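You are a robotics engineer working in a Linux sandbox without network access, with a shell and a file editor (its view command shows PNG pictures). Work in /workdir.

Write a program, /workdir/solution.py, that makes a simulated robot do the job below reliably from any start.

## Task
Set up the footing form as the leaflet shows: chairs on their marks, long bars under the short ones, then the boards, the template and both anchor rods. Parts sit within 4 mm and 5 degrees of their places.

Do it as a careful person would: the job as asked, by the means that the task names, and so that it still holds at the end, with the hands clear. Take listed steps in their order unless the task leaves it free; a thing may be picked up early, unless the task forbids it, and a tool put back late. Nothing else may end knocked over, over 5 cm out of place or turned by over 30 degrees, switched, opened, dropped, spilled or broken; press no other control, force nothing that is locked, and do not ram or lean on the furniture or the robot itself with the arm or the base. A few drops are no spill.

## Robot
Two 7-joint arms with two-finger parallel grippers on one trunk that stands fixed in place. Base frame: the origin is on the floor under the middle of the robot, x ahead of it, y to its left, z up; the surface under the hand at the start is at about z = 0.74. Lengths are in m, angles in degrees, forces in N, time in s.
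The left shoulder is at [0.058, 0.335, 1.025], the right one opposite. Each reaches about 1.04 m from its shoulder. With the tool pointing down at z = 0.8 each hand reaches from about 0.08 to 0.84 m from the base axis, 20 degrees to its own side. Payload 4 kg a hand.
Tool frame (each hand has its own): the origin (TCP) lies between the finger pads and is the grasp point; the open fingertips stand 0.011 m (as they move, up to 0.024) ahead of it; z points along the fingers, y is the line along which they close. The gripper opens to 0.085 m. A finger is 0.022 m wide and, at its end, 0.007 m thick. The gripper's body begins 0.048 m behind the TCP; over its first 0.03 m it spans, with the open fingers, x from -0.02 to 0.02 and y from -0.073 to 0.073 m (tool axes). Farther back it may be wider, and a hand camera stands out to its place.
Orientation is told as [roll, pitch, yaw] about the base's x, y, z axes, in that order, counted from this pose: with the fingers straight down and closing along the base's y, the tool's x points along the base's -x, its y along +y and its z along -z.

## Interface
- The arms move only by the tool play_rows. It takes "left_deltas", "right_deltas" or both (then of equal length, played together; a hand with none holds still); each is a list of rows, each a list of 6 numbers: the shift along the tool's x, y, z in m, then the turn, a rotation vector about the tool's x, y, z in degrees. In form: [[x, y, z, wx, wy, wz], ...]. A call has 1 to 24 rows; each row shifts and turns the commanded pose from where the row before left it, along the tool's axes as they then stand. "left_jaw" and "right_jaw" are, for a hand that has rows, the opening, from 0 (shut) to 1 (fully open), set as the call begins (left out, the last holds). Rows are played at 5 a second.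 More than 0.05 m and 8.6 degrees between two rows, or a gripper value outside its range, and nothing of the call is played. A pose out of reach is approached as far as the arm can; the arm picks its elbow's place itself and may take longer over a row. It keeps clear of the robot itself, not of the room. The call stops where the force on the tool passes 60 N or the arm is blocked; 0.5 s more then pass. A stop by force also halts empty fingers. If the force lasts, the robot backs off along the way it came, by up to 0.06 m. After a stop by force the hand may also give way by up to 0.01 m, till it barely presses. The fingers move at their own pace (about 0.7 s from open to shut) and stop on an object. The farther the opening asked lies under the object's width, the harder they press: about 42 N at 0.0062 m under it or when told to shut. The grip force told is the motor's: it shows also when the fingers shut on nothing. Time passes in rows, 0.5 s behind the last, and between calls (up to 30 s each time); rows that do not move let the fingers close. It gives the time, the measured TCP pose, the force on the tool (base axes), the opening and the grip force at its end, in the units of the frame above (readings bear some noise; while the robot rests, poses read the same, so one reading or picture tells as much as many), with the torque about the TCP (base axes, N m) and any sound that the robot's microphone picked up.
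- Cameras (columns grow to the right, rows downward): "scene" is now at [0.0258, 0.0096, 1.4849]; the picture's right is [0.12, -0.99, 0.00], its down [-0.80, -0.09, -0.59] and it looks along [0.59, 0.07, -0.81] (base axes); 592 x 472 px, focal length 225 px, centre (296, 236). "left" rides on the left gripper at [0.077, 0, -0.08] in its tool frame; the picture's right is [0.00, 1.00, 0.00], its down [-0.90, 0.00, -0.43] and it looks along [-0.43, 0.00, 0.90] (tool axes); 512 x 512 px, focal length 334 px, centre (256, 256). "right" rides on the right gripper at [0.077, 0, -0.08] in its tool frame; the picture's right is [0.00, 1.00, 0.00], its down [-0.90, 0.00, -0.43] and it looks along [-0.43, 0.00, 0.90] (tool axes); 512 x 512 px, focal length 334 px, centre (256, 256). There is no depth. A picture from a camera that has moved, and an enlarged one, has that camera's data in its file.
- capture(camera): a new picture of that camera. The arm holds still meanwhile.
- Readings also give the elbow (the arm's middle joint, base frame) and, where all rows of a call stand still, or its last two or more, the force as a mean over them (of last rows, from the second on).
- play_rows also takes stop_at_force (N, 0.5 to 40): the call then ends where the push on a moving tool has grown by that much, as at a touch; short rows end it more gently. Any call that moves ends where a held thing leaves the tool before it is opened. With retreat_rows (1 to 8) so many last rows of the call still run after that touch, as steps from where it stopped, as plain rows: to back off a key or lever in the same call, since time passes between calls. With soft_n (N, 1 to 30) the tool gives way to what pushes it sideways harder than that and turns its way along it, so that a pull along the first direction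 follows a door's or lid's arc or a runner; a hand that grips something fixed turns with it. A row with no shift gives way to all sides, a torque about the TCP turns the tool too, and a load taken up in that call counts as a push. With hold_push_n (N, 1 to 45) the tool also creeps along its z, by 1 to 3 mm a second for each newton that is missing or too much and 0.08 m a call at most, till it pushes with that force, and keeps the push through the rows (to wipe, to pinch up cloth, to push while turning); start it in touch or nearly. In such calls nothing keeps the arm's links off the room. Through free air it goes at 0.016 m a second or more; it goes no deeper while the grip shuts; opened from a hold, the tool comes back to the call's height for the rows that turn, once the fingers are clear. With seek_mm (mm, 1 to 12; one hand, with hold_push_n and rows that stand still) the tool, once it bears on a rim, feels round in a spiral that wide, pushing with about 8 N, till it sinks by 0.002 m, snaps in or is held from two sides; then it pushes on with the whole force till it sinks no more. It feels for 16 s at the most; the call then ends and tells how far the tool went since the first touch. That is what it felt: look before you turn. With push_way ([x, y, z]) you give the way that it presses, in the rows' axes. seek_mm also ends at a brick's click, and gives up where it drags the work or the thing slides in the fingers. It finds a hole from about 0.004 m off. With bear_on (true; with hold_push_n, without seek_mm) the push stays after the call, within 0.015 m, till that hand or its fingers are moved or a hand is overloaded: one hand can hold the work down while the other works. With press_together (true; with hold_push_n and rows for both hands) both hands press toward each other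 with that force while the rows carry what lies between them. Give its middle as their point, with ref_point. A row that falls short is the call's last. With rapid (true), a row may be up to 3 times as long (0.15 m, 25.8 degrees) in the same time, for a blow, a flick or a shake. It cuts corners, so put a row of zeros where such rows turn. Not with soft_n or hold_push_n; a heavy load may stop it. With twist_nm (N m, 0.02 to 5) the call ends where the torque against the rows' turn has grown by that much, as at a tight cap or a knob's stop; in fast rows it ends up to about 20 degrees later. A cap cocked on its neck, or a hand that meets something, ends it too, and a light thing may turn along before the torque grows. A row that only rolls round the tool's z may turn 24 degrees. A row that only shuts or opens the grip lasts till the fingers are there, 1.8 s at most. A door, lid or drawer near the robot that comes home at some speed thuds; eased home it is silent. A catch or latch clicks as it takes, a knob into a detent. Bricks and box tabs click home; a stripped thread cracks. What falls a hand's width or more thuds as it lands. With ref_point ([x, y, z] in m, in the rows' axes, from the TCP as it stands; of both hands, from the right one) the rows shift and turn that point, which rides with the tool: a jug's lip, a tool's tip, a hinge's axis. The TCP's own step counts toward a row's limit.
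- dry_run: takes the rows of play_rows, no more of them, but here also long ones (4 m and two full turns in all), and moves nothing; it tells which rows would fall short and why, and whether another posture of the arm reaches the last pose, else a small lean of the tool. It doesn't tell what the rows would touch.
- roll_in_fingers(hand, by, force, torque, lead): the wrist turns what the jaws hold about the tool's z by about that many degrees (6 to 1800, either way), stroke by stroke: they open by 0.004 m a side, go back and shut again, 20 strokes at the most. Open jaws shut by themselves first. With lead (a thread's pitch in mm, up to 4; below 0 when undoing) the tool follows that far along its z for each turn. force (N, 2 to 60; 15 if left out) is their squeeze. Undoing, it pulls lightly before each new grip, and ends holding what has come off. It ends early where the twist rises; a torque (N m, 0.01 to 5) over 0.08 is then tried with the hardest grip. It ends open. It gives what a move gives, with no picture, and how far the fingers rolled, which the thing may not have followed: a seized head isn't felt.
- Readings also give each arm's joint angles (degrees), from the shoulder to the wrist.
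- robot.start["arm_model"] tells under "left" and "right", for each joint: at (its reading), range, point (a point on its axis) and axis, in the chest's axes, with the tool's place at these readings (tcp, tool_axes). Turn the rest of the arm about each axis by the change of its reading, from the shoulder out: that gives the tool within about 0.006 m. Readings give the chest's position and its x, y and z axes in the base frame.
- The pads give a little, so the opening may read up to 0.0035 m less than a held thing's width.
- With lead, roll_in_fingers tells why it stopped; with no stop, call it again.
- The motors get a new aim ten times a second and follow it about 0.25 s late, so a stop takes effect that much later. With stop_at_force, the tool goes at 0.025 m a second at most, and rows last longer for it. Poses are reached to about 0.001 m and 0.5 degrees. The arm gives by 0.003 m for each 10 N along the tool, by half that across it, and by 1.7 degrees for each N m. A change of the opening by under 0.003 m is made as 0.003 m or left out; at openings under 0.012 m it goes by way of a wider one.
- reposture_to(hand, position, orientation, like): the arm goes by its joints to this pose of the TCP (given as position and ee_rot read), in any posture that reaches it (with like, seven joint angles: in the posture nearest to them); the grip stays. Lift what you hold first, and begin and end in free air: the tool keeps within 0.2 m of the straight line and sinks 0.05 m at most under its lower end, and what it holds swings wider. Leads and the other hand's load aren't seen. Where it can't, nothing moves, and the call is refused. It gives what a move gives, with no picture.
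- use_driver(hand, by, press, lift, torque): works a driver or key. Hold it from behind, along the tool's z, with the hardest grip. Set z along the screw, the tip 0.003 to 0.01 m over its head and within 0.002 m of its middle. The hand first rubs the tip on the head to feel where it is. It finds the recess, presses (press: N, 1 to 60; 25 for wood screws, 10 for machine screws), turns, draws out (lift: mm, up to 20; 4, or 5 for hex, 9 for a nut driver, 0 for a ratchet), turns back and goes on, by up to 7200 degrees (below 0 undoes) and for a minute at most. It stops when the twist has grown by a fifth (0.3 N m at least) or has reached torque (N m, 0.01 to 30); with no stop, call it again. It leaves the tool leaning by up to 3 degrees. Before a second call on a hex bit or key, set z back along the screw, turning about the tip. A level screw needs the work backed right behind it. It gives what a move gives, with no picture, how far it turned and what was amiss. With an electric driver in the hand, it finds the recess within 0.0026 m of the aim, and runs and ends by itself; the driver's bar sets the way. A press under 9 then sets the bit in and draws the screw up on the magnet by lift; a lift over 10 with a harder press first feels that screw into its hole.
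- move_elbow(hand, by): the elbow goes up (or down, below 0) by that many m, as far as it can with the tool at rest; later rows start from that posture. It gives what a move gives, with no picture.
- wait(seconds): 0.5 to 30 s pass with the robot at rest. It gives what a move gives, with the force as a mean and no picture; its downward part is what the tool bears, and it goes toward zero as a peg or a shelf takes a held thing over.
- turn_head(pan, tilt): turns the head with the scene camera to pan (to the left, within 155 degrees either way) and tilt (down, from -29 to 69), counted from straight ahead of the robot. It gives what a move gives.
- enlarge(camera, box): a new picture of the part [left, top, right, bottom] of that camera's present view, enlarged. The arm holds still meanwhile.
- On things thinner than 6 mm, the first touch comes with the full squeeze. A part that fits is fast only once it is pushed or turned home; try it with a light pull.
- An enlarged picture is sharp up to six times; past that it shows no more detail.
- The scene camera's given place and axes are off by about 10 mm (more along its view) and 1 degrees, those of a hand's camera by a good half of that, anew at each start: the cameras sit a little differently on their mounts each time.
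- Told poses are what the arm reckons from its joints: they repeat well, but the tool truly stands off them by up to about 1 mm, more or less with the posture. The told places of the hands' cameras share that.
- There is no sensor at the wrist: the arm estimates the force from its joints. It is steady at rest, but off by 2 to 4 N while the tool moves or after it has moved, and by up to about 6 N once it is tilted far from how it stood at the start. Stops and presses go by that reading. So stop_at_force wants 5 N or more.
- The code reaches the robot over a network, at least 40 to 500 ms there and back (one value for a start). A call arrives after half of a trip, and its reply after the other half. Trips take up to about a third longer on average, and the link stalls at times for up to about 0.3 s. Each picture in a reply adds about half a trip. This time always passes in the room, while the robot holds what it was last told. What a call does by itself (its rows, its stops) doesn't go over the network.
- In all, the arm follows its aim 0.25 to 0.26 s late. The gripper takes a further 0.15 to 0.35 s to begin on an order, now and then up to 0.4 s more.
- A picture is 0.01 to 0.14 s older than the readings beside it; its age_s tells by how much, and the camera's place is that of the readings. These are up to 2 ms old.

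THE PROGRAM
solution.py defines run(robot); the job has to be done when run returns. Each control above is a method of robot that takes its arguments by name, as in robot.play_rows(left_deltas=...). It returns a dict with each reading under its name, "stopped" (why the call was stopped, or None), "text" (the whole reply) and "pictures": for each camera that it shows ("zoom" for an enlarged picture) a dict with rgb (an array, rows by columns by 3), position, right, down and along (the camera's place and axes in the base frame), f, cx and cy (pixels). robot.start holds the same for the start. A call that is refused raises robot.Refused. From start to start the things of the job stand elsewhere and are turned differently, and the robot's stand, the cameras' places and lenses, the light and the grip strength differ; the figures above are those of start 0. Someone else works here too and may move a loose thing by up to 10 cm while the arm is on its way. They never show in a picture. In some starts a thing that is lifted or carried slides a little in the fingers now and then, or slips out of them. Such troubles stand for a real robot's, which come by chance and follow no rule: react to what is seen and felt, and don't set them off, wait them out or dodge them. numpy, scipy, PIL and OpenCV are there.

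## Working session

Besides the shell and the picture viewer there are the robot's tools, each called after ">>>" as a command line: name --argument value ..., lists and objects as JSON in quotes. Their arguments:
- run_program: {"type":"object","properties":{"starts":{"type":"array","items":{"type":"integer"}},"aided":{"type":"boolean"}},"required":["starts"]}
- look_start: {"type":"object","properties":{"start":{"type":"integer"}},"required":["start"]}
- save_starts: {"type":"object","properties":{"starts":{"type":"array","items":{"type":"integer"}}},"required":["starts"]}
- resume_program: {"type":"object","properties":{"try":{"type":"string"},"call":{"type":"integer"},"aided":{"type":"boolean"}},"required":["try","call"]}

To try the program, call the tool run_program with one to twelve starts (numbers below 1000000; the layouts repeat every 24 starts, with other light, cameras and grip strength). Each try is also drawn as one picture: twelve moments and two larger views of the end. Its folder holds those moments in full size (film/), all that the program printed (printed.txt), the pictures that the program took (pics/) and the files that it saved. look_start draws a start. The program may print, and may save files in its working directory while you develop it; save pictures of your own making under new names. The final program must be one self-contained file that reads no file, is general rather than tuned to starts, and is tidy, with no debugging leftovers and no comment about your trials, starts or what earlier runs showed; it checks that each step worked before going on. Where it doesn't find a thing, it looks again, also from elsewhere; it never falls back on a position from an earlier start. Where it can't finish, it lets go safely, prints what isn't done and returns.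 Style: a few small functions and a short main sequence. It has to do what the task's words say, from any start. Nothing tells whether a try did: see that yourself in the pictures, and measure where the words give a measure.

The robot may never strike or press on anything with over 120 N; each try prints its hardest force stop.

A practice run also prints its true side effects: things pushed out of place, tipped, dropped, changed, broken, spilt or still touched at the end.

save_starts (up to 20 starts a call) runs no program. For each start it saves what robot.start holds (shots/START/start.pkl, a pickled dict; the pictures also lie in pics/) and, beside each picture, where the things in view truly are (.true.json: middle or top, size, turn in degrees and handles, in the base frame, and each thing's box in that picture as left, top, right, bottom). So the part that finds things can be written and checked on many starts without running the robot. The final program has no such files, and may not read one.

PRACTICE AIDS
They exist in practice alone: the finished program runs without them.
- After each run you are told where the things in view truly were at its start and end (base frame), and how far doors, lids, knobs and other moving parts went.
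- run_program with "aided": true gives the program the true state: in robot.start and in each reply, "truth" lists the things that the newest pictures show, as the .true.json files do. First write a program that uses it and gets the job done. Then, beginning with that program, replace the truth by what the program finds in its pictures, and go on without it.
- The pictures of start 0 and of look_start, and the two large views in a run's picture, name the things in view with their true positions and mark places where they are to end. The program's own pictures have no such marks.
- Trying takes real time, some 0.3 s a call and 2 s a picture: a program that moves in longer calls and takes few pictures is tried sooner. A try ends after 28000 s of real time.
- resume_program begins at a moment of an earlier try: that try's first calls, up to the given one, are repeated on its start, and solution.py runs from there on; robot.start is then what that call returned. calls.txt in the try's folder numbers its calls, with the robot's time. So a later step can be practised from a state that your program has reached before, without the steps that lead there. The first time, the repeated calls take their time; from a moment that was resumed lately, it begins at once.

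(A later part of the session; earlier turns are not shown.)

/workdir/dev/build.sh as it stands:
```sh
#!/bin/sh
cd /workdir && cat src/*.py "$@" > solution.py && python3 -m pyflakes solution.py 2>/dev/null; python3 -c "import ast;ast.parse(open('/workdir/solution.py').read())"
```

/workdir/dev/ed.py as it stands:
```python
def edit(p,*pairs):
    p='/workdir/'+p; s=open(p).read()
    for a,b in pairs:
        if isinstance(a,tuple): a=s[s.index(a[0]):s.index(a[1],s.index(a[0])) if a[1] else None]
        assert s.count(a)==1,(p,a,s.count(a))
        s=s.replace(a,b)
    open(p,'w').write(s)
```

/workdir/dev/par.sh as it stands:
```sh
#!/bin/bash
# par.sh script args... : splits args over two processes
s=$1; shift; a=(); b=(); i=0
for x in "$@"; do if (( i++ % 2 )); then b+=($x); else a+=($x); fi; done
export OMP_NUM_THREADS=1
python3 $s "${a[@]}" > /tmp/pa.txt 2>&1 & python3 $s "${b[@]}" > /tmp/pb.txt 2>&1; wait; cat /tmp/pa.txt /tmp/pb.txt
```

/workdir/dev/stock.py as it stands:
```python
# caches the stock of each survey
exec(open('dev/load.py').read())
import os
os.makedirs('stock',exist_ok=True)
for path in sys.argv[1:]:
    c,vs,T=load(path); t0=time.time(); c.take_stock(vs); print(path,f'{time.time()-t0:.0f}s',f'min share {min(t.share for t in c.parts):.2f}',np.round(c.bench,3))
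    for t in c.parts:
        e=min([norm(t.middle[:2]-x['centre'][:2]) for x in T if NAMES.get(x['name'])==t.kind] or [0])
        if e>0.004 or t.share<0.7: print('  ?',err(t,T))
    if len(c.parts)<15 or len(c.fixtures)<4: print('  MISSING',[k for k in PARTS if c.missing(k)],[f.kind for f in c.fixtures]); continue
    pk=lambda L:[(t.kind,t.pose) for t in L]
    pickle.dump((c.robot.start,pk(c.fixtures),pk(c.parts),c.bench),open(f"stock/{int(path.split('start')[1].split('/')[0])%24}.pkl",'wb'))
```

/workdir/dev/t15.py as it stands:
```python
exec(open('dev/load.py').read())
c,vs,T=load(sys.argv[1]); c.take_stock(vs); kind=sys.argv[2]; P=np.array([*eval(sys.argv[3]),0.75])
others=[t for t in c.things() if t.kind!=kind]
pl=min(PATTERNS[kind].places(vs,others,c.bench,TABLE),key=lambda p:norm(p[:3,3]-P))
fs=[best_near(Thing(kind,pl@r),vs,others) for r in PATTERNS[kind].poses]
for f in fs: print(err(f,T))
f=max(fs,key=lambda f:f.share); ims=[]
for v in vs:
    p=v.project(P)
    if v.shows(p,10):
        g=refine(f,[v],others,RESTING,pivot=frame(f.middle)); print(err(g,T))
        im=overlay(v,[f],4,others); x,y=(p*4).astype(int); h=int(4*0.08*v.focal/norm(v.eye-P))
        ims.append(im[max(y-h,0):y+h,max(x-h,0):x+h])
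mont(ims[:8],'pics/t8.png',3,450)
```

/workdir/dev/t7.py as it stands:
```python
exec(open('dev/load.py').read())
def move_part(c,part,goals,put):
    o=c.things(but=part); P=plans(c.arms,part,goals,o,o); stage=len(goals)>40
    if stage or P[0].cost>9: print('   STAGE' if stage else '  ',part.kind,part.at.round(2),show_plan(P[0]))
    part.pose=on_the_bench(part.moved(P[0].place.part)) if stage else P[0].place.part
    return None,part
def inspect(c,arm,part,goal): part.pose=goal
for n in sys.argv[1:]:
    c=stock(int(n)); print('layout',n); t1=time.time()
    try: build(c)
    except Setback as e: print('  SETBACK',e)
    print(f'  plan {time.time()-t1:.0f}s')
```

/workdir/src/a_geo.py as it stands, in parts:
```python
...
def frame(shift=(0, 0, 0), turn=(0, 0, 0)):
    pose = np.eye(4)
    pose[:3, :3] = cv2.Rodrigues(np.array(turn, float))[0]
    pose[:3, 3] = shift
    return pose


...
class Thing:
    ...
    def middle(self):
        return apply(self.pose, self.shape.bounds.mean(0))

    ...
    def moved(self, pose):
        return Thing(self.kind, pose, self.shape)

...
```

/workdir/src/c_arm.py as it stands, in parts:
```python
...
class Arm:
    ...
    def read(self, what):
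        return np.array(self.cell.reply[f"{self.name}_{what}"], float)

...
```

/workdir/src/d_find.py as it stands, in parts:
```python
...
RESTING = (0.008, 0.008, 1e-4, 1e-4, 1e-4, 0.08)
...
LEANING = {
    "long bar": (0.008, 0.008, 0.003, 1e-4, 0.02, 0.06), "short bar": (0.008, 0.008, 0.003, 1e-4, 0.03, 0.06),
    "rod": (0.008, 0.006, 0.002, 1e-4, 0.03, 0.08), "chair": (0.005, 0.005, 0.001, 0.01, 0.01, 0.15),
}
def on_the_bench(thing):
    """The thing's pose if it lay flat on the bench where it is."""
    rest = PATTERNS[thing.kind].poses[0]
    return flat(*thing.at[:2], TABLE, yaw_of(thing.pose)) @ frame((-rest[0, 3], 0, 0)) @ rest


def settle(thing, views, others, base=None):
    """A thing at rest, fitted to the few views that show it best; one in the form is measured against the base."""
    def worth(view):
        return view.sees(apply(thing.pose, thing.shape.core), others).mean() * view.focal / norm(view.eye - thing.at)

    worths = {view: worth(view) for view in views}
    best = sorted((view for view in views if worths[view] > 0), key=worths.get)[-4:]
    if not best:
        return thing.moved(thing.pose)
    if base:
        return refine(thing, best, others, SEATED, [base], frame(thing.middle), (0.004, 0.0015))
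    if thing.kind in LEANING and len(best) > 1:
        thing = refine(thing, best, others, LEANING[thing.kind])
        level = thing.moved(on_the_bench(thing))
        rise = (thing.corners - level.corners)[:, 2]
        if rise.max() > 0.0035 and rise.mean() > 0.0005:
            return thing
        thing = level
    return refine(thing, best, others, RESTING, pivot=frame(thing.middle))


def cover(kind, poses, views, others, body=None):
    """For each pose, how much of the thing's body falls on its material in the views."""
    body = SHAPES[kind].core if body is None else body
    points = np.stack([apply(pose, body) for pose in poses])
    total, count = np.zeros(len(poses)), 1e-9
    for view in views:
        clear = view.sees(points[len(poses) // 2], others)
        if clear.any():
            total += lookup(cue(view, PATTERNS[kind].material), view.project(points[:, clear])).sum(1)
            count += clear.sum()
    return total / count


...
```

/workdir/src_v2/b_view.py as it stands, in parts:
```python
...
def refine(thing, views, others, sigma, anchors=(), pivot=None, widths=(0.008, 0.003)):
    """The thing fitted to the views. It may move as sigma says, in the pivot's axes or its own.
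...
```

```bash
cd /workdir && grep -B1 MISSING /tmp/pa.txt /tmp/pb.txt | cut -c1-80;  OMP_NUM_THREADS=1 python3 dev/t15.py runs/014_start61 rod 0.532,-0.368
```

```text
rod [-27.4 -35.2  -1.9] dy7.5 s0.66/157
rod [ 0.8  0.1 -1.9] dy2.5 s0.71/206
rod [ 0.9  0.8 -1.9] dy-5.1 s0.93/115
rod [ 0.5  0.5 -1.9] dy2.7 s0.88/69
rod [ 1.2 -0.6 -1.9] dy1.5 s0.85/27
```

View /workdir/pics/t8.png

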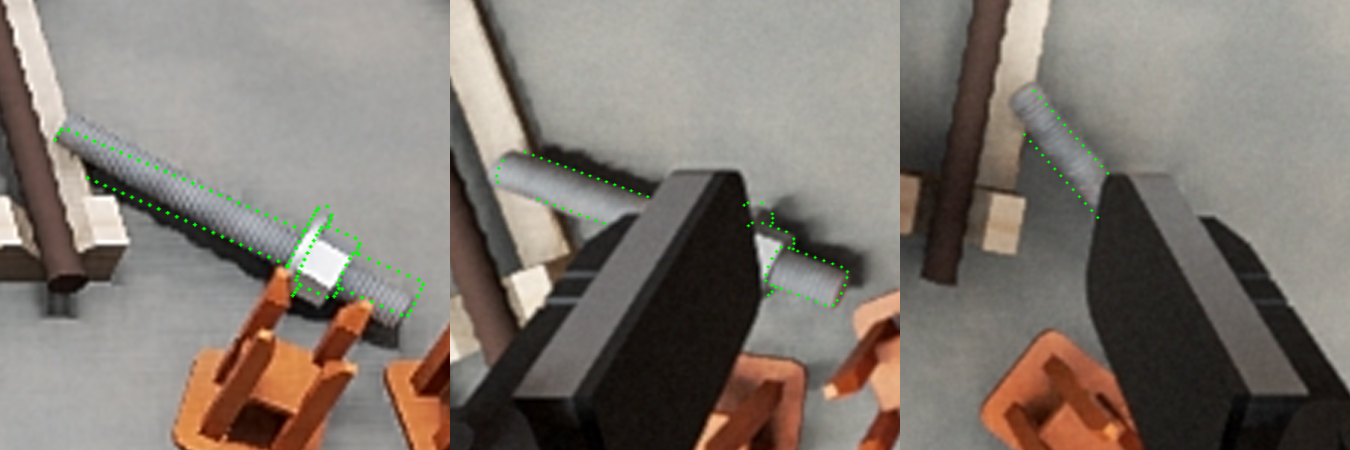

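```bash
cd /workdir && python3 - <<'EOF'
exec(open('dev/ed.py').read())
edit('src/d_find.py',
(("    if thing.kind in LEANING and len(best) > 1:","def cover"),'''    if thing.kind not in LEANING or len(best) == 1:
        return refine(thing, best, others, RESTING, pivot=frame(thing.middle))
    free = refine(thing, best, others, LEANING[thing.kind])
    level = thing.moved(on_the_bench(free))
    rise = free.middle[2] - level.middle[2]
    if rise > 0.004:
        return free
    level = refine(level, best, others, RESTING, pivot=frame(level.middle))
    return free if rise > -0.001 and free.share > level.share + 0.08 else level


'''),
('"rod": (0.008, 0.006, 0.002, 1e-4, 0.03, 0.08)','"rod": (0.008, 0.006, 0.002, 1e-4, 0.06, 0.08)'))
EOF
OMP_NUM_THREADS=1 python3 dev/t15.py runs/014_start61 rod 0.532,-0.368; dev/par.sh dev/stock.py $(cat dev/surveys.txt) | cut -c1-70 | grep -v "min share 0.[89]"
```

```text
rod [-26.2 -36.1  -1.9] dy7.9 s0.68/157
rod [ 0.9  1.  -1.7] dy0.5 s0.89/223
rod [ 1.5  1.1 -1.7] dy-1.5 s0.96/114
rod [ 0.5  0.7 -1.7] dy0.7 s0.91/74
rod [ 1.1 -0.1 -1.7] dy1.9 s0.83/31
runs/012_start24 36s min share 0.73 [ 0.428  1.06  -0.596  0.8  ]
runs/013_start50 27s min share 0.76 [ 0.428  1.06  -0.744  0.648]
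runs/011_start30 32s min share 0.75 [ 0.428  1.06  -0.596  0.796]
runs/013_start60 30s min share 0.73 [ 0.432  1.06  -0.596  0.8  ]
runs/009_start38 35s min share 0.75 [ 0.48   1.06  -0.748  0.648]
runs/014_start66 27s min share 0.76 [ 0.432  1.06  -0.748  0.648]
runs/013_start55 34s min share 0.78 [ 0.428  1.06  -0.596  0.8  ]
runs/013_start57 30s min share 0.79 [ 0.432  1.06  -0.796  0.596]
runs/014_start63 30s min share 0.74 [ 0.428  1.06  -0.596  0.796]
runs/014_start69 33s min share 0.79 [ 0.432  1.06  -0.644  0.748]
```

```bash
cd /workdir && dev/build.sh dev/common.py dev/tail.py
```

```text
(no output)
```

>>> run_program --starts '[86,94,82,75]' --aided true

```text
start 86: the program ran to its end; ended at 1980 s after 1180 calls; force stops 0; side effects: none; picture: runs/015_start86/film.png
truly, at the start (base frame, m): casting board middle [0.695, -0.023, 0.753], turned 180.0 degrees; bar chair middle [0.715, -0.548, 0.77], turned 102.0 degrees; bar chair middle [0.65, -0.479, 0.77], turned -97.0 degrees; bar chair middle [0.832, -0.463, 0.77], turned 1.0 degrees; bar chair middle [0.666, -0.612, 0.77], turned 98.0 degrees; long rebar middle [0.603, -0.271, 0.759], turned 8.0 degrees; long rebar middle [0.615, -0.354, 0.759], turned 8.0 degrees; short rebar middle [0.609, -0.312, 0.759], turned 8.0 degrees; short rebar middle [0.542, -0.539, 0.746], turned -45.0 degrees; short form board middle [0.733, 0.168, 0.792], turned 1.0 degrees; short form board middle [0.713, 0.234, 0.792], turned 3.0 degrees; long form board middle [0.68, 0.28, 0.784], turned 0.0 degrees; long form board middle [0.714, 0.328, 0.784], turned -3.0 degrees; anchor template middle [0.71, 0.424, 0.749], turned 11.0 degrees; anchor rod middle [0.74, -0.4, 0.753], turned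 -178.0 degrees; anchor rod middle [0.888, -0.348, 0.753], turned 146.0 degrees
truly, at the end (base frame, m): casting board middle [0.695, -0.023, 0.753], turned 180.0 degrees; bar chair middle [0.609, -0.066, 0.782], turned 88.0 degrees; bar chair middle [0.619, 0.028, 0.782], turned -91.0 degrees; bar chair middle [0.988, -0.457, 0.757], turned -52.0 degrees; bar chair middle [0.77, 0.027, 0.782], turned 89.0 degrees; long rebar middle [0.686, -0.068, 0.777], turned -2.0 degrees; long rebar middle [0.698, 0.027, 0.788], turned -1.0 degrees; short rebar middle [0.609, -0.315, 0.759], turned 8.0 degrees; short rebar middle [0.542, -0.539, 0.746], turned -45.0 degrees; short form board middle [0.701, 0.54, 0.793], turned 22.0 degrees; short form board middle [0.713, 0.234, 0.792], turned 3.0 degrees; long form board middle [0.68, 0.28, 0.784], turned 0.0 degrees; long form board middle [0.714, 0.328, 0.784], turned -3.0 degrees; anchor template middle [0.71, 0.424, 0.749], turned 11.0 degrees; anchor rod middle [0.74, -0.4, 0.753], turned -178.0 degrees; anchor rod middle [0.888, -0.348, 0.753], turned 146.0 degrees
Looking again: the right arm did not get there
Looking again: not all parts are to be seen
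Looking again: no chair is to be seen
Looking again: the long bar did not come up
Looking again: the chair seems to have been pushed from its place
Looking again: the left arm did not get there
Looking again: the long bar does not come to sit
Looking again: the long bar did not come up
Looking again: there is no way to move the long bar
Looking again: no long bar is to be seen
Looking again: there is no way to move the long bar
Looking again: no chair is to be seen
Not in place: 2 x long board, 2 x short board, 1 x template, 1 x chair, 1 x long bar, 2 x short bar, 2 x rod
filled 4 setbacks 12 real 1773s cpu 184s

start 94: the program ran to its end; ended at 1283 s after 855 calls; force stops 0; side effects: none; picture: runs/015_start94/film.png
truly, at the start (base frame, m): casting board middle [0.648, 0.046, 0.753], turned 0.0 degrees; bar chair middle [0.593, -0.458, 0.77], turned -70.0 degrees; bar chair middle [0.801, -0.215, 0.77], turned 73.0 degrees; bar chair middle [0.513, -0.431, 0.77], turned -50.0 degrees; bar chair middle [0.844, -0.435, 0.77], turned -53.0 degrees; long rebar middle [0.58, -0.173, 0.759], turned -3.0 degrees; long rebar middle [0.576, -0.257, 0.759], turned -3.0 degrees; short rebar middle [0.438, -0.168, 0.746], turned 89.0 degrees; short rebar middle [0.574, -0.299, 0.759], turned -3.0 degrees; short form board middle [0.605, 0.272, 0.792], turned -3.0 degrees; short form board middle [0.652, 0.327, 0.792], turned 1.0 degrees; long form board middle [0.651, 0.376, 0.784], turned -2.0 degrees; long form board middle [0.643, 0.434, 0.784], turned -5.0 degrees; anchor template middle [0.625, 0.595, 0.749], turned -171.0 degrees; anchor rod middle [0.704, -0.432, 0.753], turned -2.0 degrees; anchor rod middle [0.778, -0.286, 0.753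], turned 5.0 degrees
truly, at the end (base frame, m): casting board middle [0.648, 0.046, 0.753], turned 0.0 degrees; bar chair middle [0.723, 0.096, 0.782], turned -90.0 degrees; bar chair middle [0.722, -0.004, 0.782], turned 90.0 degrees; bar chair middle [0.573, -0.003, 0.782], turned 0.0 degrees; bar chair middle [0.574, 0.096, 0.782], turned 0.0 degrees; long rebar middle [0.648, 0.096, 0.788], turned 0.0 degrees; long rebar middle [0.649, -0.004, 0.788], turned 0.0 degrees; short rebar middle [0.721, 0.045, 0.801], turned 90.0 degrees; short rebar middle [0.574, 0.047, 0.801], turned 90.0 degrees; short form board middle [0.511, 0.046, 0.804], turned -90.0 degrees; short form board middle [0.784, 0.046, 0.804], turned -90.0 degrees; long form board middle [0.648, -0.065, 0.796], turned 0.0 degrees; long form board middle [0.647, 0.157, 0.796], turned 0.0 degrees; anchor template middle [0.648, 0.047, 0.85], turned 180.0 degrees; anchor rod middle [0.612, 0.047, 0.837], turned -162.0 degrees; anchor rod middle [0.683, 0.046, 0.837], turned -163.0 degrees
Looking again: there is no way to move the short bar
Looking again: the long board does not go down
Looking again: the short bar is not where it should be
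The form is set up.
filled 15 setbacks 3 real 1436s cpu 124s

start 82: the program ran to its end; ended at 1904 s after 1180 calls; force stops 0; side effects: none; picture: runs/015_start82/film.png
truly, at the start (base frame, m): casting board middle [0.682, -0.003, 0.753], turned -89.0 degrees; bar chair middle [0.707, -0.57, 0.77], turned 159.0 degrees; bar chair middle [0.602, -0.455, 0.77], turned -118.0 degrees; bar chair middle [0.699, -0.472, 0.77], turned -115.0 degrees; bar chair middle [0.772, -0.492, 0.77], turned -54.0 degrees; long rebar middle [0.603, -0.253, 0.759], turned -1.0 degrees; long rebar middle [0.601, -0.337, 0.759], turned -1.0 degrees; short rebar middle [0.602, -0.295, 0.759], turned -1.0 degrees; short rebar middle [0.865, -0.45, 0.746], turned 57.0 degrees; short form board middle [0.699, 0.237, 0.792], turned -2.0 degrees; short form board middle [0.69, 0.28, 0.792], turned 0.0 degrees; long form board middle [0.708, 0.324, 0.784], turned 0.0 degrees; long form board middle [0.692, 0.376, 0.784], turned 2.0 degrees; anchor template middle [0.704, 0.457, 0.749], turned 5.0 degrees; anchor rod middle [0.768, -0.407, 0.753], turned 64.0 degrees; anchor rod middle [0.88, -0.131, 0.753], turned -7.0 degrees
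truly, at the end (base frame, m): casting board middle [0.682, -0.003, 0.753], turned -89.0 degrees; bar chair middle [0.732, -0.077, 0.782], turned -179.0 degrees; bar chair middle [0.632, -0.079, 0.782], turned -89.0 degrees; bar chair middle [0.729, 0.073, 0.782], turned -89.0 degrees; bar chair middle [0.63, 0.071, 0.782], turned 1.0 degrees; long rebar middle [0.631, -0.003, 0.788], turned 91.0 degrees; long rebar middle [0.731, -0.002, 0.788], turned 91.0 degrees; short rebar middle [0.683, -0.078, 0.801], turned 1.0 degrees; short rebar middle [0.682, 0.071, 0.801], turned 1.0 degrees; short form board middle [0.704, 0.243, 0.756], turned -14.0 degrees; short form board middle [0.683, -0.139, 0.805], turned 1.0 degrees; long form board middle [0.708, 0.324, 0.784], turned 0.0 degrees; long form board middle [0.793, 0.002, 0.813], turned -89.0 degrees; anchor template middle [0.704, 0.457, 0.749], turned 5.0 degrees; anchor rod middle [0.619, -0.581, 0.753], turned 156.0 degrees; anchor rod middle [0.742, -0.498, 0.753], turned -116.0 degrees
Looking again: the short bar did not come up
Looking again: the long board did not come up
Looking again: the long board does not go down
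Looking again: the short board is not where it should be
Looking again: the short board is not where it should be
Looking again: the short board is not where it should be
Looking again: the short board is not where it should be
Looking again: the short board does not come to sit
Looking again: no short board is to be seen
Looking again: no short board is to be seen
Looking again: no short board is to be seen
Looking again: no short board is to be seen
Not in place: 2 x long board, 1 x short board, 1 x template, 2 x rod
filled 9 setbacks 12 real 1907s cpu 212s

start 75: the program ran to its end; ended at 1233 s after 847 calls; force stops 0; side effects: none; picture: runs/015_start75/film.png
truly, at the start (base frame, m): casting board middle [0.641, -0.043, 0.753], turned -87.0 degrees; bar chair middle [0.824, -0.541, 0.77], turned -112.0 degrees; bar chair middle [0.859, -0.339, 0.77], turned 24.0 degrees; bar chair middle [0.478, -0.508, 0.77], turned -110.0 degrees; bar chair middle [0.664, -0.508, 0.77], turned -27.0 degrees; long rebar middle [0.609, -0.279, 0.759], turned -1.0 degrees; long rebar middle [0.445, -0.236, 0.746], turned -90.0 degrees; short rebar middle [0.608, -0.321, 0.759], turned -1.0 degrees; short rebar middle [0.922, -0.523, 0.746], turned -115.0 degrees; short form board middle [0.682, 0.184, 0.792], turned 2.0 degrees; short form board middle [0.743, 0.231, 0.792], turned -3.0 degrees; long form board middle [0.753, 0.284, 0.784], turned 0.0 degrees; long form board middle [0.627, 0.324, 0.784], turned -1.0 degrees; anchor template middle [0.691, 0.495, 0.749], turned 7.0 degrees; anchor rod middle [0.549, -0.522, 0.753], turned -117.0 degrees; anchor rod middle [0.679, -0.432, 0.753], turned 139.0 degrees
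truly, at the end (base frame, m): casting board middle [0.641, -0.043, 0.753], turned -87.0 degrees; bar chair middle [0.686, 0.035, 0.782], turned -87.0 degrees; bar chair middle [0.595, -0.121, 0.782], turned 3.0 degrees; bar chair middle [0.588, 0.029, 0.782], turned 3.0 degrees; bar chair middle [0.695, -0.115, 0.782], turned 3.0 degrees; long rebar middle [0.592, -0.047, 0.788], turned 93.0 degrees; long rebar middle [0.691, -0.04, 0.788], turned -86.0 degrees; short rebar middle [0.647, -0.117, 0.801], turned 3.0 degrees; short rebar middle [0.638, 0.033, 0.801], turned -177.0 degrees; short form board middle [0.648, -0.179, 0.805], turned 3.0 degrees; short form board middle [0.632, 0.094, 0.804], turned 3.0 degrees; long form board middle [0.529, -0.049, 0.797], turned -87.0 degrees; long form board middle [0.751, -0.037, 0.796], turned -86.0 degrees; anchor template middle [0.64, -0.043, 0.85], turned -87.0 degrees; anchor rod middle [0.638, -0.007, 0.837], turned -126.0 degrees; anchor rod middle [0.642, -0.078, 0.837], turned 72.0 degrees
Looking again: there is no way to move the long bar
Looking again: there is no way to move the long bar
Looking again: the fingers did not close on the short bar
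Looking again: the fingers did not close on the short bar
Looking again: the fingers did not close on the short bar
The form is set up.
filled 15 setbacks 5 real 1359s cpu 162s
```

```bash
cd /workdir && cut -c1-210 runs/015_start86/log.txt | head -90
```

```text
[150s c81] stock 15 4 [] 95 93 93 97 94 93 86 94 86 96 100 91 87 84 82
[150s c81] FILL chair [0.77  0.027 0.752]
[187s c85]   look chair [-0.3  0.4  0. ] dy-0.2 s1.00/106 100/55 100/18 85/129 81/99 #1
[187s c86]  plan chair [ 0.832 -0.463  0.74 ] r 0.4 g[-4. 46.] [c0.0 lean35 tw13 L0.608 o45] [c0.0 lean35 tw-34 L0.643 o45]
[202s c93]    play failed right stopped in row 3 (right hand): the held thing left the tool; the commanded pose is now the measured one [0.0009 0.0035] [ -8.3  48.5  10.4  64.  -26.6  36.6  30.8] [-0.1  2.8 -0.
[202s c93]    SOUND ['heard: thud']
[202s c93] SETBACK in insert the right arm did not get there ['rod block [ 0.81  -0.346  0.76 ] y90 s1.00', 'rod [ 0.5 -0.7  0.1] dy1.4 s0.81/99'] #2
[207s c96]   let go at [ 0.831  -0.4631  0.7394] F [ 1.5  2.3 -0.6]
[294s c150] stock 14 4 ['chair'] 95 93 93 97 94 86 94 86 96 100 91 87 84 82
[294s c150] SETBACK in look_round not all parts are to be seen ['rod block [ 0.81  -0.346  0.76 ] y90 s1.00', 'chair [-30.  406.2  11.9] dy6.4 s0.55/422'] #3
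[384s c201] stock 14 4 ['chair'] 95 93 93 97 94 86 94 86 96 100 91 87 84 82
[384s c201] FILL chair [0.77  0.027 0.752]
[399s c205]   look chair [ 1.  -0.2  0. ] dy-0.1 s0.94/113 78/128 72/132 100/63 #4
[399s c206]  plan chair [ 0.667 -0.612  0.74 ] r 0.6 g[-4. 46.] [c0.0 lean25 tw40 L0.564 o45] [c0.5 lean25 tw-32 L0.685 o45]
[422s c218]   track chair [ 0.6  0.4 -0.1] dy-0.3 s0.87/172 fits 1 inhand [-1.  -0.6  1.6] [ 0.1  0.5 -0.2] open 0.0268 #5
[424s c221]   track chair [ 1.3  0.3 -0.6] dy-0.4 s0.84/165 fits 1 inhand [-0.3 -0.9  2.4] [-0.2  1.6 -0.3] open 0.0268 #6
[428s c223]   let go at [0.7692 0.0272 0.751 ] F [1.5 1.4 1.2]
[439s c231]   inspect chair [1.  0.4 0. ] dy0.3 s0.94/343 off [-2.2  0.7  0. ] [0.  0.  0.4] others  #7
[439s c231] not filled chair
[439s c231] FILL chair [0.77  0.027 0.752]
[439s c232]    dry run refuses left
[439s c233]    dry run refuses left
[454s c240]   look chair [ 1.6 -0.4  0. ] dy-0.4 s0.95/111 89/95 #8
[454s c241]  plan chair [0.769 0.027 0.752] l 0.1 g[-4. 46.] [c0.0 lean25 tw28 L0.653 o45] [c0.0 lean25 tw28 L0.655 o45]
[458s c244]   look chair [ 0.9 -0.1  0. ] dy-0.8 s0.88/115 90/60 #9
[458s c245]  plan chair [0.768 0.027 0.752] l 0.1 g[-4. 46.] [c0.0 lean25 tw27 L0.652 o45] [c0.0 lean25 tw28 L0.655 o45]
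[472s c254]   track chair [ 1.   0.4 -0.2] dy-0.2 s0.82/223 fits 1 inhand [-0.5 -0.7  0.5] [0.2 0.  0. ] open 0.0268 #10
[476s c256]   let go at [0.7708 0.0272 0.7514] F [-1.7  0.7  1.8]
[485s c263]   inspect chair [-0.   0.8  0. ] dy0.6 s0.98/344 off [-0.1  0.   0. ] [-0.   0.   0.4] others  #11
[485s c263] FILL chair [ 0.77  -0.073  0.752]
[498s c270]   look chair [ 0.3 -0.3  0. ] dy0.2 s0.92/113 78/90 100/20 71/81 #12
[498s c271]  plan chair [ 0.715 -0.548  0.74 ] r 0.1 g[-4. 46.] [c0.0 lean25 tw37 L0.582 o45] [c0.0 lean25 tw-24 L0.638 o45]
[517s c282]   track chair [  0.1 -99.2   0.2] dy-0.4 s0.65/236 fits 19 inhand [-13.5   0.1  27.5] [-0.4 -0.1  0.4] open 0.0232 #13
[521s c285]   track chair [ -0.5 -99.4   0.4] dy-0.5 s0.65/254 fits 19 inhand [-18.4   0.5  36.3] [-0.6  1.9  1.1] open 0.0232 #14
[526s c288]   track chair [ -0.1 -98.9   0.3] dy-0.2 s0.59/302 fits 19 inhand [-23.2   1.2  46.2] [-1.6  2.7  0.8] open 0.0232 #15
[532s c291]   track chair [  0.2 -98.9   0.3] dy-0.3 s0.61/303 fits 19 inhand [-27.3   1.9  55.6] [-2.3  2.8  0.7] open 0.0232 #16
[538s c293]   let go at [ 0.771  -0.0726  0.7508] F [-0.5  3.3  1.7]
[548s c301]   inspect chair [ -0.1 -99.1   0. ] dy-0.1 s0.70/297 off [-0.   0.1  0. ] [-0.  0.  0.] others 89 #17
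[548s c301] FILL chair [0.62  0.027 0.752]
[555s c305]   look chair [ 0.5 -0.6  0. ] dy-0.9 s0.88/137 69/132 82/69 99/77 89/125 #18
[555s c306]  plan chair [ 0.651 -0.48   0.74 ] r 0.0 g[-2. 46.] [c0.0 lean15 tw7 L0.533 o45] [c0.0 lean15 tw-37 L0.606 o45]
[577s c318]   track chair [ 0.4 -0.2 -0.1] dy0.1 s0.81/162 fits 1 inhand [ 0.2 -0.1  0. ] [ 0.1  0.4 -0.4] open 0.0272 #19
[582s c320]   let go at [0.6211 0.028  0.7516] F [-0.9  2.2 -0.8]
[592s c328]   inspect chair [-0.1  0.1  0. ] dy0.6 s0.93/322 off [-0.2  0.5  0. ] [-0.  -0.   0.4] others 90 54 #20
[592s c328] FILL chair [ 0.62  -0.073  0.752]
[592s c328] SETBACK in fill no chair is to be seen ['casting board [ 0.3  0.2 -1.1] dy-0.1 s0.99/773', 'chair [ -0.2 -99.2   0. ] dy-0.4 s0.54/207'] #21
[674s c381] stock 15 4 [] 95 93 93 97 94 96 100 91 87 84 82 0 0 0 94
[674s c381] FILL chair [ 0.62  -0.073  0.752]
[690s c385]   look chair [1.  0.5 0. ] dy0.9 s0.89/137 100/31 #22
[690s c386]  plan chair [ 0.712 -0.626  0.74 ] r 0.1 g[-2. 46.] [c0.1 lean15 tw48 L0.662 o45] [c0.0 lean15 tw-29 L0.552 o45]
[710s c398]   track chair [ 1.4 -0.5  0.6] dy0.8 s0.86/129 fits 1 inhand [ 0.2 -0.1 -1.2] [0.4 0.3 0.1] open 0.0272 #23
[714s c400]   let go at [ 0.6212 -0.0725  0.7531] F [-2.1 -0.7  4.1]
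[724s c407]   inspect chair [0.5 0.5 0.1] dy-0.6 s0.91/306 off [0.3 0.2 0.1] [-0.   0.  -0.7] others 84 64 84 #24
[724s c407] FILL long bar [0.695 0.027 0.788]
[730s c411]   look long bar [ 0.2 -0.3 -0.7] dy0.6 s0.85/116 0/0 90/246 84/92 85/15 77/103 88/134 #25
[730s c412]  plan long bar [ 0.615 -0.354  0.758] r 0.1 g[-4. 17.] [c0.0 lean15 tw13 L0.479 o31] [c0.1 lean15 tw-33 L0.667 o31]
[747s c423]   track long bar [0.4 0.  0.4] dy0.4 s0.92/108 fits 1 inhand [-0.6  0.9  0.4] [-0.   0.1  0.1] open 0.0128 #26
[753s c425]   let go at [0.6952 0.0272 0.7873] F [ 0.8  1.6 -1.5]
[764s c433]   inspect long bar [-0.1 -0.3  0. ] dy-0.1 s0.86/232 off [ 0.3  0.3 -0. ] [ 0.  -0.   0.1] others 83 58 94 83 #27
[764s c433] FILL long bar [ 0.695 -0.073  0.788]
[772s c437]   look long bar [ 0.4 -0.7 -1.1] dy0.4 s0.80/116 0/0 86/204 97/92 87/50 #28
[772s c438]  plan long bar [ 0.603 -0.272  0.758] r 3.5 g[-1. 22.] [c2.5 lean18 tw8 L0.479 o21] [c0.0 lean15 tw-25 L0.621 o31]
[785s c444]    play failed right stopped in row 2 (right hand): the held thing left the tool; the commanded pose is now the measured one [0.0009 0.0025] [ 21.5  42.9  35.4 100.4 -56.7  43.9  53.4] [-0.6 -0.7 -2
[785s c444] SETBACK in pick_up the long bar did not come up ['bar rest [ 0.613 -0.333  0.751] y98 s0.86', 'rod [ 1.3 -1.   0.1] dy2.6 s0.87/50'] #29
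[859s c496] stock 15 4 [] 95 93 93 97 94 96 100 84 82 0 0 0 0 0 80
[859s c496] FILL long bar [ 0.695 -0.073  0.788]
[874s c500]   look long bar [ 0.1 -0.6 -1.5] dy0.6 s0.97/116 100/25 87/185 100/92 87/82 #30
[874s c501]  plan long bar [ 0.604 -0.273  0.757] r 4.5 g[-3. 22.] [c3.4 lean27 tw6 L0.424 o21] [c0.0 lean25 tw-28 L0.572 o31]
[892s c512]   track long bar [ 0.5  0.6 -1.5] dy0.2 s0.98/88 fits 1 inhand [ 0.7  0.2 -0. ] [ 0.1  0.2 -0.3] open 0.0124 #31
[899s c514]   let go at [ 0.694  -0.0742  0.7864] F [ 1.   1.6 -1.2]
[909s c522]   inspect long bar [-2.1  0.3 -3.4] dy-0.1 s0.85/203 off [ -3.   -0.8 -14.4] [-0.   7.8  0.1] others 66 59 83 86 79 #32
[909s c522] not filled long bar
[909s c522] FILL long bar [ 0.695 -0.073  0.788]
[915s c526]   look long bar [-1.3  0.8 -3.4] dy-0.1 s0.67/102  #33
[915s c527]  plan long bar [ 0.693 -0.073  0.774] r 0.0 g[-4. 17.] [c0.0 lean7 tw-24 L0.655 o31] [c0.0 lean15 tw-25 L0.618 o31]
[931s c538]   track long bar [-0.2  0.7 -3. ] dy-0.1 s0.90/86 fits 1 inhand [-0.   0.4  0. ] [-0.  -0.1 -0. ] open 0.0124 #34
[937s c540]   let go at [ 0.6956 -0.0726  0.7864] F [ 0.   1.7 -1.3]
[948s c548]   inspect long bar [-5.8  0.2 -3.1] dy0.1 s0.78/172 off [ -3.8   1.2 -15.2] [0.  0.7 0.3] others 66 57 83 86 80 #35
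[948s c548] not filled long bar
[948s c548] FILL long bar [ 0.695 -0.073  0.788]
[954s c552]   look long bar [-5.4  0.9 -3.1] dy0.1 s0.64/88  #36
[954s c553]  plan long bar [ 0.692 -0.071  0.773] r 0.0 g[-4. 17.] [c0.0 lean14 tw-25 L0.617 o31] [c0.0 lean15 tw-25 L0.618 o31]
[968s c563]   track long bar [-0.2 -0.2 -2.7] dy0.2 s0.95/90 fits 2 inhand [ 5.9 -1.2  0.2] [ 0.  -8.3  0. ] open 0.0124 #37
[971s c566]   track long bar [ 0.3  0.  -1.3] dy-0.2 s0.99/88 fits 1 inhand [ 5.6 -0.9  0.2] [ 0.  -8.3  0.1] open 0.0124 #38
[977s c568]   let go at [ 0.6963 -0.072   0.7862] F [-0.5 -0.7 -2.3]
[987s c576]   inspect long bar [-6.2 -0.1 -3.9] dy0.1 s0.79/169 off [ -5.2   1.9 -15. ] [0.  1.3 0.3] others 67 58 85 88 80 #39
[987s c576] not filled long bar
[987s c576] FILL long bar [ 0.695 -0.073  0.788]
[993s c580]   look long bar [-5.4  0.1 -3.9] dy-0.0 s0.73/87  #40
[993s c581]  plan long bar [ 0.691 -0.071  0.773] r 0.0 g[-4. 17.] [c0.0 lean14 tw-25 L0.620 o31] [c0.0 lean15 tw-26 L0.619 o31]
```

```bash
cd /workdir && grep -v "^\S* \S*   \(look\|let go\)" runs/015_start82/log.txt | cut -c1-200 | sed -n '14,100p'
```

```text
[303s c173]   inspect chair [0.6 0.1 0. ] dy-1.5 s0.92/298 off [-0.3  0.2  0. ] [ 0.  -0.  -0.6] others 87 81 #10
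[303s c173] FILL chair [0.631 0.072 0.752]
[310s c178]  plan chair [ 0.773 -0.491  0.74 ] r 0.2 g[-4. 46.] [c0.1 lean25 tw-49 L0.640 o45] [c0.0 lean25 tw-42 L0.600 o45]
[329s c190]   track chair [0.3 0.3 0.4] dy0.0 s0.76/143 fits 2 inhand [-0.2  0.2 -0. ] [-0.2  0.2 -0.4] open 0.0268 #12
[343s c200]   inspect chair [ 0.4  0.9 -0. ] dy0.2 s0.95/306 off [ 0.1  0.3 -0. ] [ 0.  -0.   0.2] others 79 84 78 #13
[343s c200] FILL long bar [ 0.732 -0.002  0.788]
[350s c205]  plan long bar [ 0.602 -0.337  0.758] r 1.1 g[-4. 17.] [c0.0 lean15 tw-1 L0.464 o31] [c1.1 lean18 tw70 L0.673 o31]
[367s c216]   track long bar [-0.1  0.7  0.2] dy-0.1 s0.87/170 fits 1 inhand [-1.  -1.8  1.6] [ 0.  -0.4  0. ] open 0.0123 #15
[370s c219]   track long bar [-0.4 -0.1 -0.2] dy-0.2 s0.86/169 fits 2 inhand [ 0.1  0.9 -1.7] [-0.2 -0.5  0.1] open 0.0123 #16
[372s c222]   track long bar [ 0.4  1.  -0.6] dy-0.1 s0.81/168 fits 1 inhand [-0.1  0.9 -0.3] [-0.2 -0.4  0. ] open 0.0123 #17
[388s c232]   inspect long bar [-0.   0.8  0. ] dy0.1 s0.93/220 off [-0.1  0.1 -0. ] [-0.   0.   0.1] others 90 86 79 83 #18
[388s c232] FILL long bar [ 0.632 -0.003  0.788]
[396s c237]  plan long bar [ 0.603 -0.253  0.758] r 3.3 g[-1. 22.] [c2.1 lean18 tw-6 L0.470 o25] [c0.2 lean15 tw67 L0.634 o31]
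[414s c248]   track long bar [ 0.2  0.9 -0.1] dy-0.4 s0.75/174 fits 2 inhand [-0.7  0.5  1.7] [-0.   0.1 -0. ] open 0.0123 #20
[416s c251]   track long bar [ 0.7  0.7 -0.9] dy0.1 s0.92/172 fits 1 inhand [ 0.4  1.3 -1. ] [-0.1  0.3  0. ] open 0.0123 #21
[419s c254]   track long bar [ 0.7  0.8 -0.5] dy-0.4 s0.92/172 fits 1 inhand [ 0.5  1.4 -0.5] [-0.1  0.3 -0. ] open 0.0123 #22
[435s c264]   inspect long bar [ 0.4 -0.1  0. ] dy-0.4 s0.92/221 off [ 0.1  0.2 -0. ] [ 0.   0.  -0.1] others 76 88 91 88 83 #23
[435s c264] FILL short bar [ 0.683 -0.078  0.801]
[442s c269]  plan short bar [ 0.602 -0.296  0.758] r 0.0 g[-4. 17.] [c0.0 lean15 tw-6 L0.467 o31] [c0.0 lean15 tw-24 L0.606 o31]
[457s c280]   track short bar [ 0.4  0.5 -1.1] dy-0.1 s0.82/125 fits 1 inhand [ 1.  -0.1 -0.8] [-0.  -0.1  0.1] open 0.0123 #25
[471s c290]   inspect short bar [-0.4 -0.1 -0.3] dy-0.1 s0.76/184 off [ 0.2  0.2 -0. ] [-0.  -0.  -0.1] others 84 80 93 75 94 83 #26
[471s c290] FILL short bar [0.681 0.072 0.801]
[480s c295]  plan short bar [ 0.866 -0.451  0.746] r 14.3 g[-6. 22.] [c12.9 lean35 tw61 L0.713 o49] [c0.0 lean35 tw-42 L0.599 o31]
[493s c302]    play failed right stopped in row 1 (right hand): the held thing left the tool; the commanded pose is now the measured one [0.0015 0.0025] [-20.9  75.   -3.1  29.9 -32.   61.3  74.5] [-0
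[493s c302] SETBACK in pick_up the short bar did not come up ['rod block [ 0.81  -0.296  0.76 ] y90 s1.00', 'rod [ 0.2 -0.2  0.1] dy1.3 s0.90/70'] #28
[563s c351] stock 15 4 [] 97 96 97 92 94 87 82 0 0 0 0 0 0 0 100
[563s c351] FILL short bar [0.681 0.072 0.801]
[577s c356]  plan short bar [ 0.865 -0.453  0.746] r 3.0 g[-9. 20.] [c1.2 lean45 tw66 L0.700 o31] [c0.1 lean45 tw-45 L0.565 o31]
[596s c368]   track short bar [-0.7  0.2 -0.3] dy0.3 s0.89/68 fits 1 inhand [ 1.2 -1.   0.2] [ 0.2  0.2 -0.1] open 0.0127 #30
[612s c378]   inspect short bar [-0.1  0.7 -0.3] dy-0.1 s0.82/163 off [-0.5  0.3 -0. ] [ 0. -0.  0.] others 68 95 85 93 87 82 78 #31
[612s c378] FILL short board [ 0.684 -0.139  0.752]
[612s c378] ASIDE rod
[624s c383]  plan rod [ 0.878 -0.153  0.756] r 9.9 g[-17.  22.] [c5.6 lean26 tw80 L0.720 o31] [c1.2 lean18 tw-10 L0.610 o31]
[655s c398] not filled short board
[655s c398] FILL short board [ 0.684 -0.139  0.752]
[655s c398] ASIDE rod
[668s c404]  plan rod [ 0.789 -0.416  0.756] r 6.4 g[-24.  18.] [c0.5 lean22 tw-22 L0.603 o25] [c3.9 lean22 tw102 L0.630 o31]
[696s c418] not filled short board
[696s c418] FILL short board [ 0.684 -0.139  0.752]
[711s c426]  plan short board [0.689 0.28  0.74 ] l 2.8 g[-6. 96.] [c0.9 lean25 tw6 L0.505 o31] [c0.8 lean25 tw45 L0.690 o37]
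[729s c438]   track short board [-1.1  0.4 -0.3] dy-0.4 s0.84/295 fits 1 inhand [-1.  -1.3  0.6] [-0.4 -0.  -0. ] open 0.0189 #37
[746s c450]   inspect short board [-0.1  0.4  0.5] dy-0.1 s0.88/533 off [-0.1  0.2  0. ] [-0.  -0.   0.1] others 84 78 89 90 85 75 76 57 #38
[746s c450] FILL short board [0.68  0.134 0.752]
[753s c455]  plan short board [0.699 0.238 0.74 ] l 0.0 g[-3. 87.] [c0.0 lean15 tw8 L0.574 o37] [c0.0 lean15 tw21 L0.586 o37]
[768s c465]   track short board [0.2 0.1 0.2] dy-0.2 s0.81/271 fits 1 inhand [-0.  -2.1  0.4] [-0.4 -0.1  0.1] open 0.0189 #40
[771s c468]   track short board [ 0.6  0.5 -1.4] dy-0.2 s0.82/270 fits 1 inhand [ 0.4 -2.4  0.5] [-0.6  0.3  0. ] open 0.0189 #41
[786s c480]   inspect short board [-0.1  0.8  0.4] dy-0.1 s0.87/500 off [-0.4  0.5 -0. ] [-0.   0.   0.1] others 78 88 100 86 92 75 55 64 100 #42
[786s c480] FILL long board [ 0.793 -0.001  0.752]
[792s c485]  plan long board [0.694 0.377 0.74 ] l 20.7 g[-34.  95.] [c4.9 lean45 tw-3 L0.384 o27] [c13.4 lean45 tw-83 L0.726 o37]
[804s c492]    play failed left stopped in row 1 (left hand): the held thing left the tool; the commanded pose is now the measured one [0.0014 0.0017] [  2.7  35.4  11.4 118.8  23.  -20.5 -23.2] [-0.5
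[804s c492] SETBACK in pick_up the long board did not come up ['long board [3.3 0.2 0. ] dy0.4 s0.98/257', 'template [-0.2 -0.   0. ] dy0.4 s0.98/234'] #44
[805s c493]    play failed left stopped in row 1 (left hand): the held thing left the tool; the commanded pose is now the measured one [0.138  0.0017] [  0.5  30.6   8.2 117.4  25.4 -14.1 -24.6] [-1.1
[878s c546] stock 15 4 [] 97 94 0 0 0 0 0 0 0 0 0 0 0 0 97
[878s c546] FILL long board [ 0.793 -0.001  0.752]
[892s c551]  plan long board [0.695 0.376 0.74 ] l 20.8 g[-58.  96.] [c1.4 lean35 tw-4 L0.407 o37] [c15.3 lean35 tw-82 L0.724 o37]
[910s c562]   track long board [-0.4  1.1 -0.4] dy-0.6 s0.89/389 fits 1 inhand [0.  0.3 0.7] [ 0.3 -0.1  0.6] open 0.0189 #46
[924s c566]    play failed left stopped in row 11 (left hand): the force on the tool changed by as much as was asked; the commanded pose now lies on the row's line, as far along as t [0.016  0.0103] [
[944s c576]   inspect long board [-0.7  0.1 -0.9] dy-0.1 s0.93/371 off [1.5 2.9 0. ] [-0.  -0.   0.2] others 79 85 86 92 55 75 44 55 91 82 #47
[944s c576] not filled long board
[944s c576] FILL long board [ 0.793 -0.001  0.752]
[951s c581]  plan long board [ 0.79  -0.006  0.752] l 12.0 g[-59.  93.] [c3.4 lean55 tw-87 L0.727 o37] [c3.5 lean55 tw-87 L0.728 o37]
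[968s c594]   track long board [ 0.9  0.6 -0.6] dy-0.7 s0.90/420 fits 2 inhand [-3.5 -0.  -5.1] [0.1 0.2 0.4] open 0.0189 #49
[971s c597]   track long board [0.  0.8 0.1] dy-0.6 s0.90/419 fits 1 inhand [-3.9  0.1 -4.9] [0.1 0.2 0.3] open 0.0189 #50
[983s c601]    play failed left stopped in row 5 (left hand): the force on the tool changed by as much as was asked; the commanded pose now lies on the row's line, as far along as th [0.0367 0.0051] [
[991s c603]    play failed left stopped in row 8 (left hand): the force on the tool changed by as much as was asked; the commanded pose now lies on the row's line, as far along as th [0.0296 0.0106] [
[991s c603]   NOT DOWN [ 1.7 -0.9 28. ] [ 0.  -3.3  4.4]
[993s c606]   track long board [ 2.5  0.1 -2.4] dy-0.3 s0.85/406 fits 2 inhand [-4.4 -1.8 -3.5] [ 0.3 -4.5 -0.1] open 0.0189 #51
[996s c609]   track long board [ 1.7  0.1 -1.7] dy-0.7 s0.90/417 fits 1 inhand [-4.2 -0.9 -4.3] [ 0.1 -4.3  0.2] open 0.0189 #52
[998s c612]   track long board [ 0.8  0.3 -1.1] dy-0.2 s0.91/416 fits 1 inhand [-3.  -1.4 -6.2] [ 0.3 -4.2  0.3] open 0.0189 #53
[1000s c615]   track long board [ 1.1  0.5 -1.3] dy-0.2 s0.91/423 fits 1 inhand [-3.6 -0.4 -4.6] [ 0.2 -4.2  0.3] open 0.0189 #54
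[1013s c619]    play failed left stopped in row 5 (left hand): the force on the tool changed by as much as was asked; the commanded pose now lies on the row's line, as far along as th [0.0384 0.01  ] 
[1021s c621]    play failed left stopped in row 10 (left hand): the force on the tool changed by as much as was asked; the commanded pose now lies on the row's line, as far along as t [0.0207 0.0042] 
[1021s c621]   NOT DOWN [-0.2  0.3 19.2] [-0.6 -1.9  4. ]
[1024s c624]   track long board [ 1.4  0.4 -1.4] dy0.1 s0.88/393 fits 4 inhand [-5.6 -1.  -4.3] [0.3 4.9 0.1] open 0.0189 #55
[1027s c627]   track long board [ 1.2  0.4 -1.1] dy-0.1 s0.88/407 fits 1 inhand [-5.4 -0.4 -4.4] [0.  4.8 0.4] open 0.0189 #56
[1040s c631]    play failed left stopped in row 10 (left hand): the force on the tool changed by as much as was asked; the commanded pose now lies on the row's line, as far along as t [0.0208 0.0079] 
[1048s c633]    play failed left stopped in row 7 (left hand): the force on the tool changed by as much as was asked; the commanded pose now lies on the row's line, as far along as th [0.0202 0.0115] 
[1048s c633]   NOT DOWN [ 0.7  1.4 18.6] [ 0.1 -0.7  3.5]
[1051s c634] SETBACK in insert the long board does not go down ['long board [ 1.2  0.4 -1.1] dy-0.1 s0.88/407', 'long board [ 1.2  0.4 -1.1] dy-0.1 s0.88/407'] #57
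[1061s c639]    play failed left stopped in row 5 (left hand): the force on the tool changed by as much as was asked; the commanded pose now lies on the row's line, as far along as th [0.0197 0.0108] 
[1139s c695] stock 13 4 ['long board', 'short board'] 97 94 0 0 0 0 0 0 0 0 0 0 72
[1139s c695] FILL short board [ 0.684 -0.139  0.752]
[1158s c700]  plan short board [ 0.767 -0.131  0.752] r 0.1 g[-4. 87.] [c0.0 lean25 tw-18 L0.617 o37] [c0.0 lean25 tw-21 L0.537 o37]
[1162s c704] SETBACK in recheck the short board is not where it should be ['rod block [ 0.81  -0.294  0.76 ] y90 s1.00', 'short board [91.5  1.7  0.4] dy-0.3 s0.28/150'] #59
[1232s c753]    base casting board [-0.2  0.3 -1.1] dy-0.2 s0.77/1502
[1232s c753] stock 13 4 ['long board', 'short board'] 97 94 0 0 0 0 0 0 0 0 0 0 74
[1232s c753] FILL short board [ 0.684 -0.139  0.752]
```

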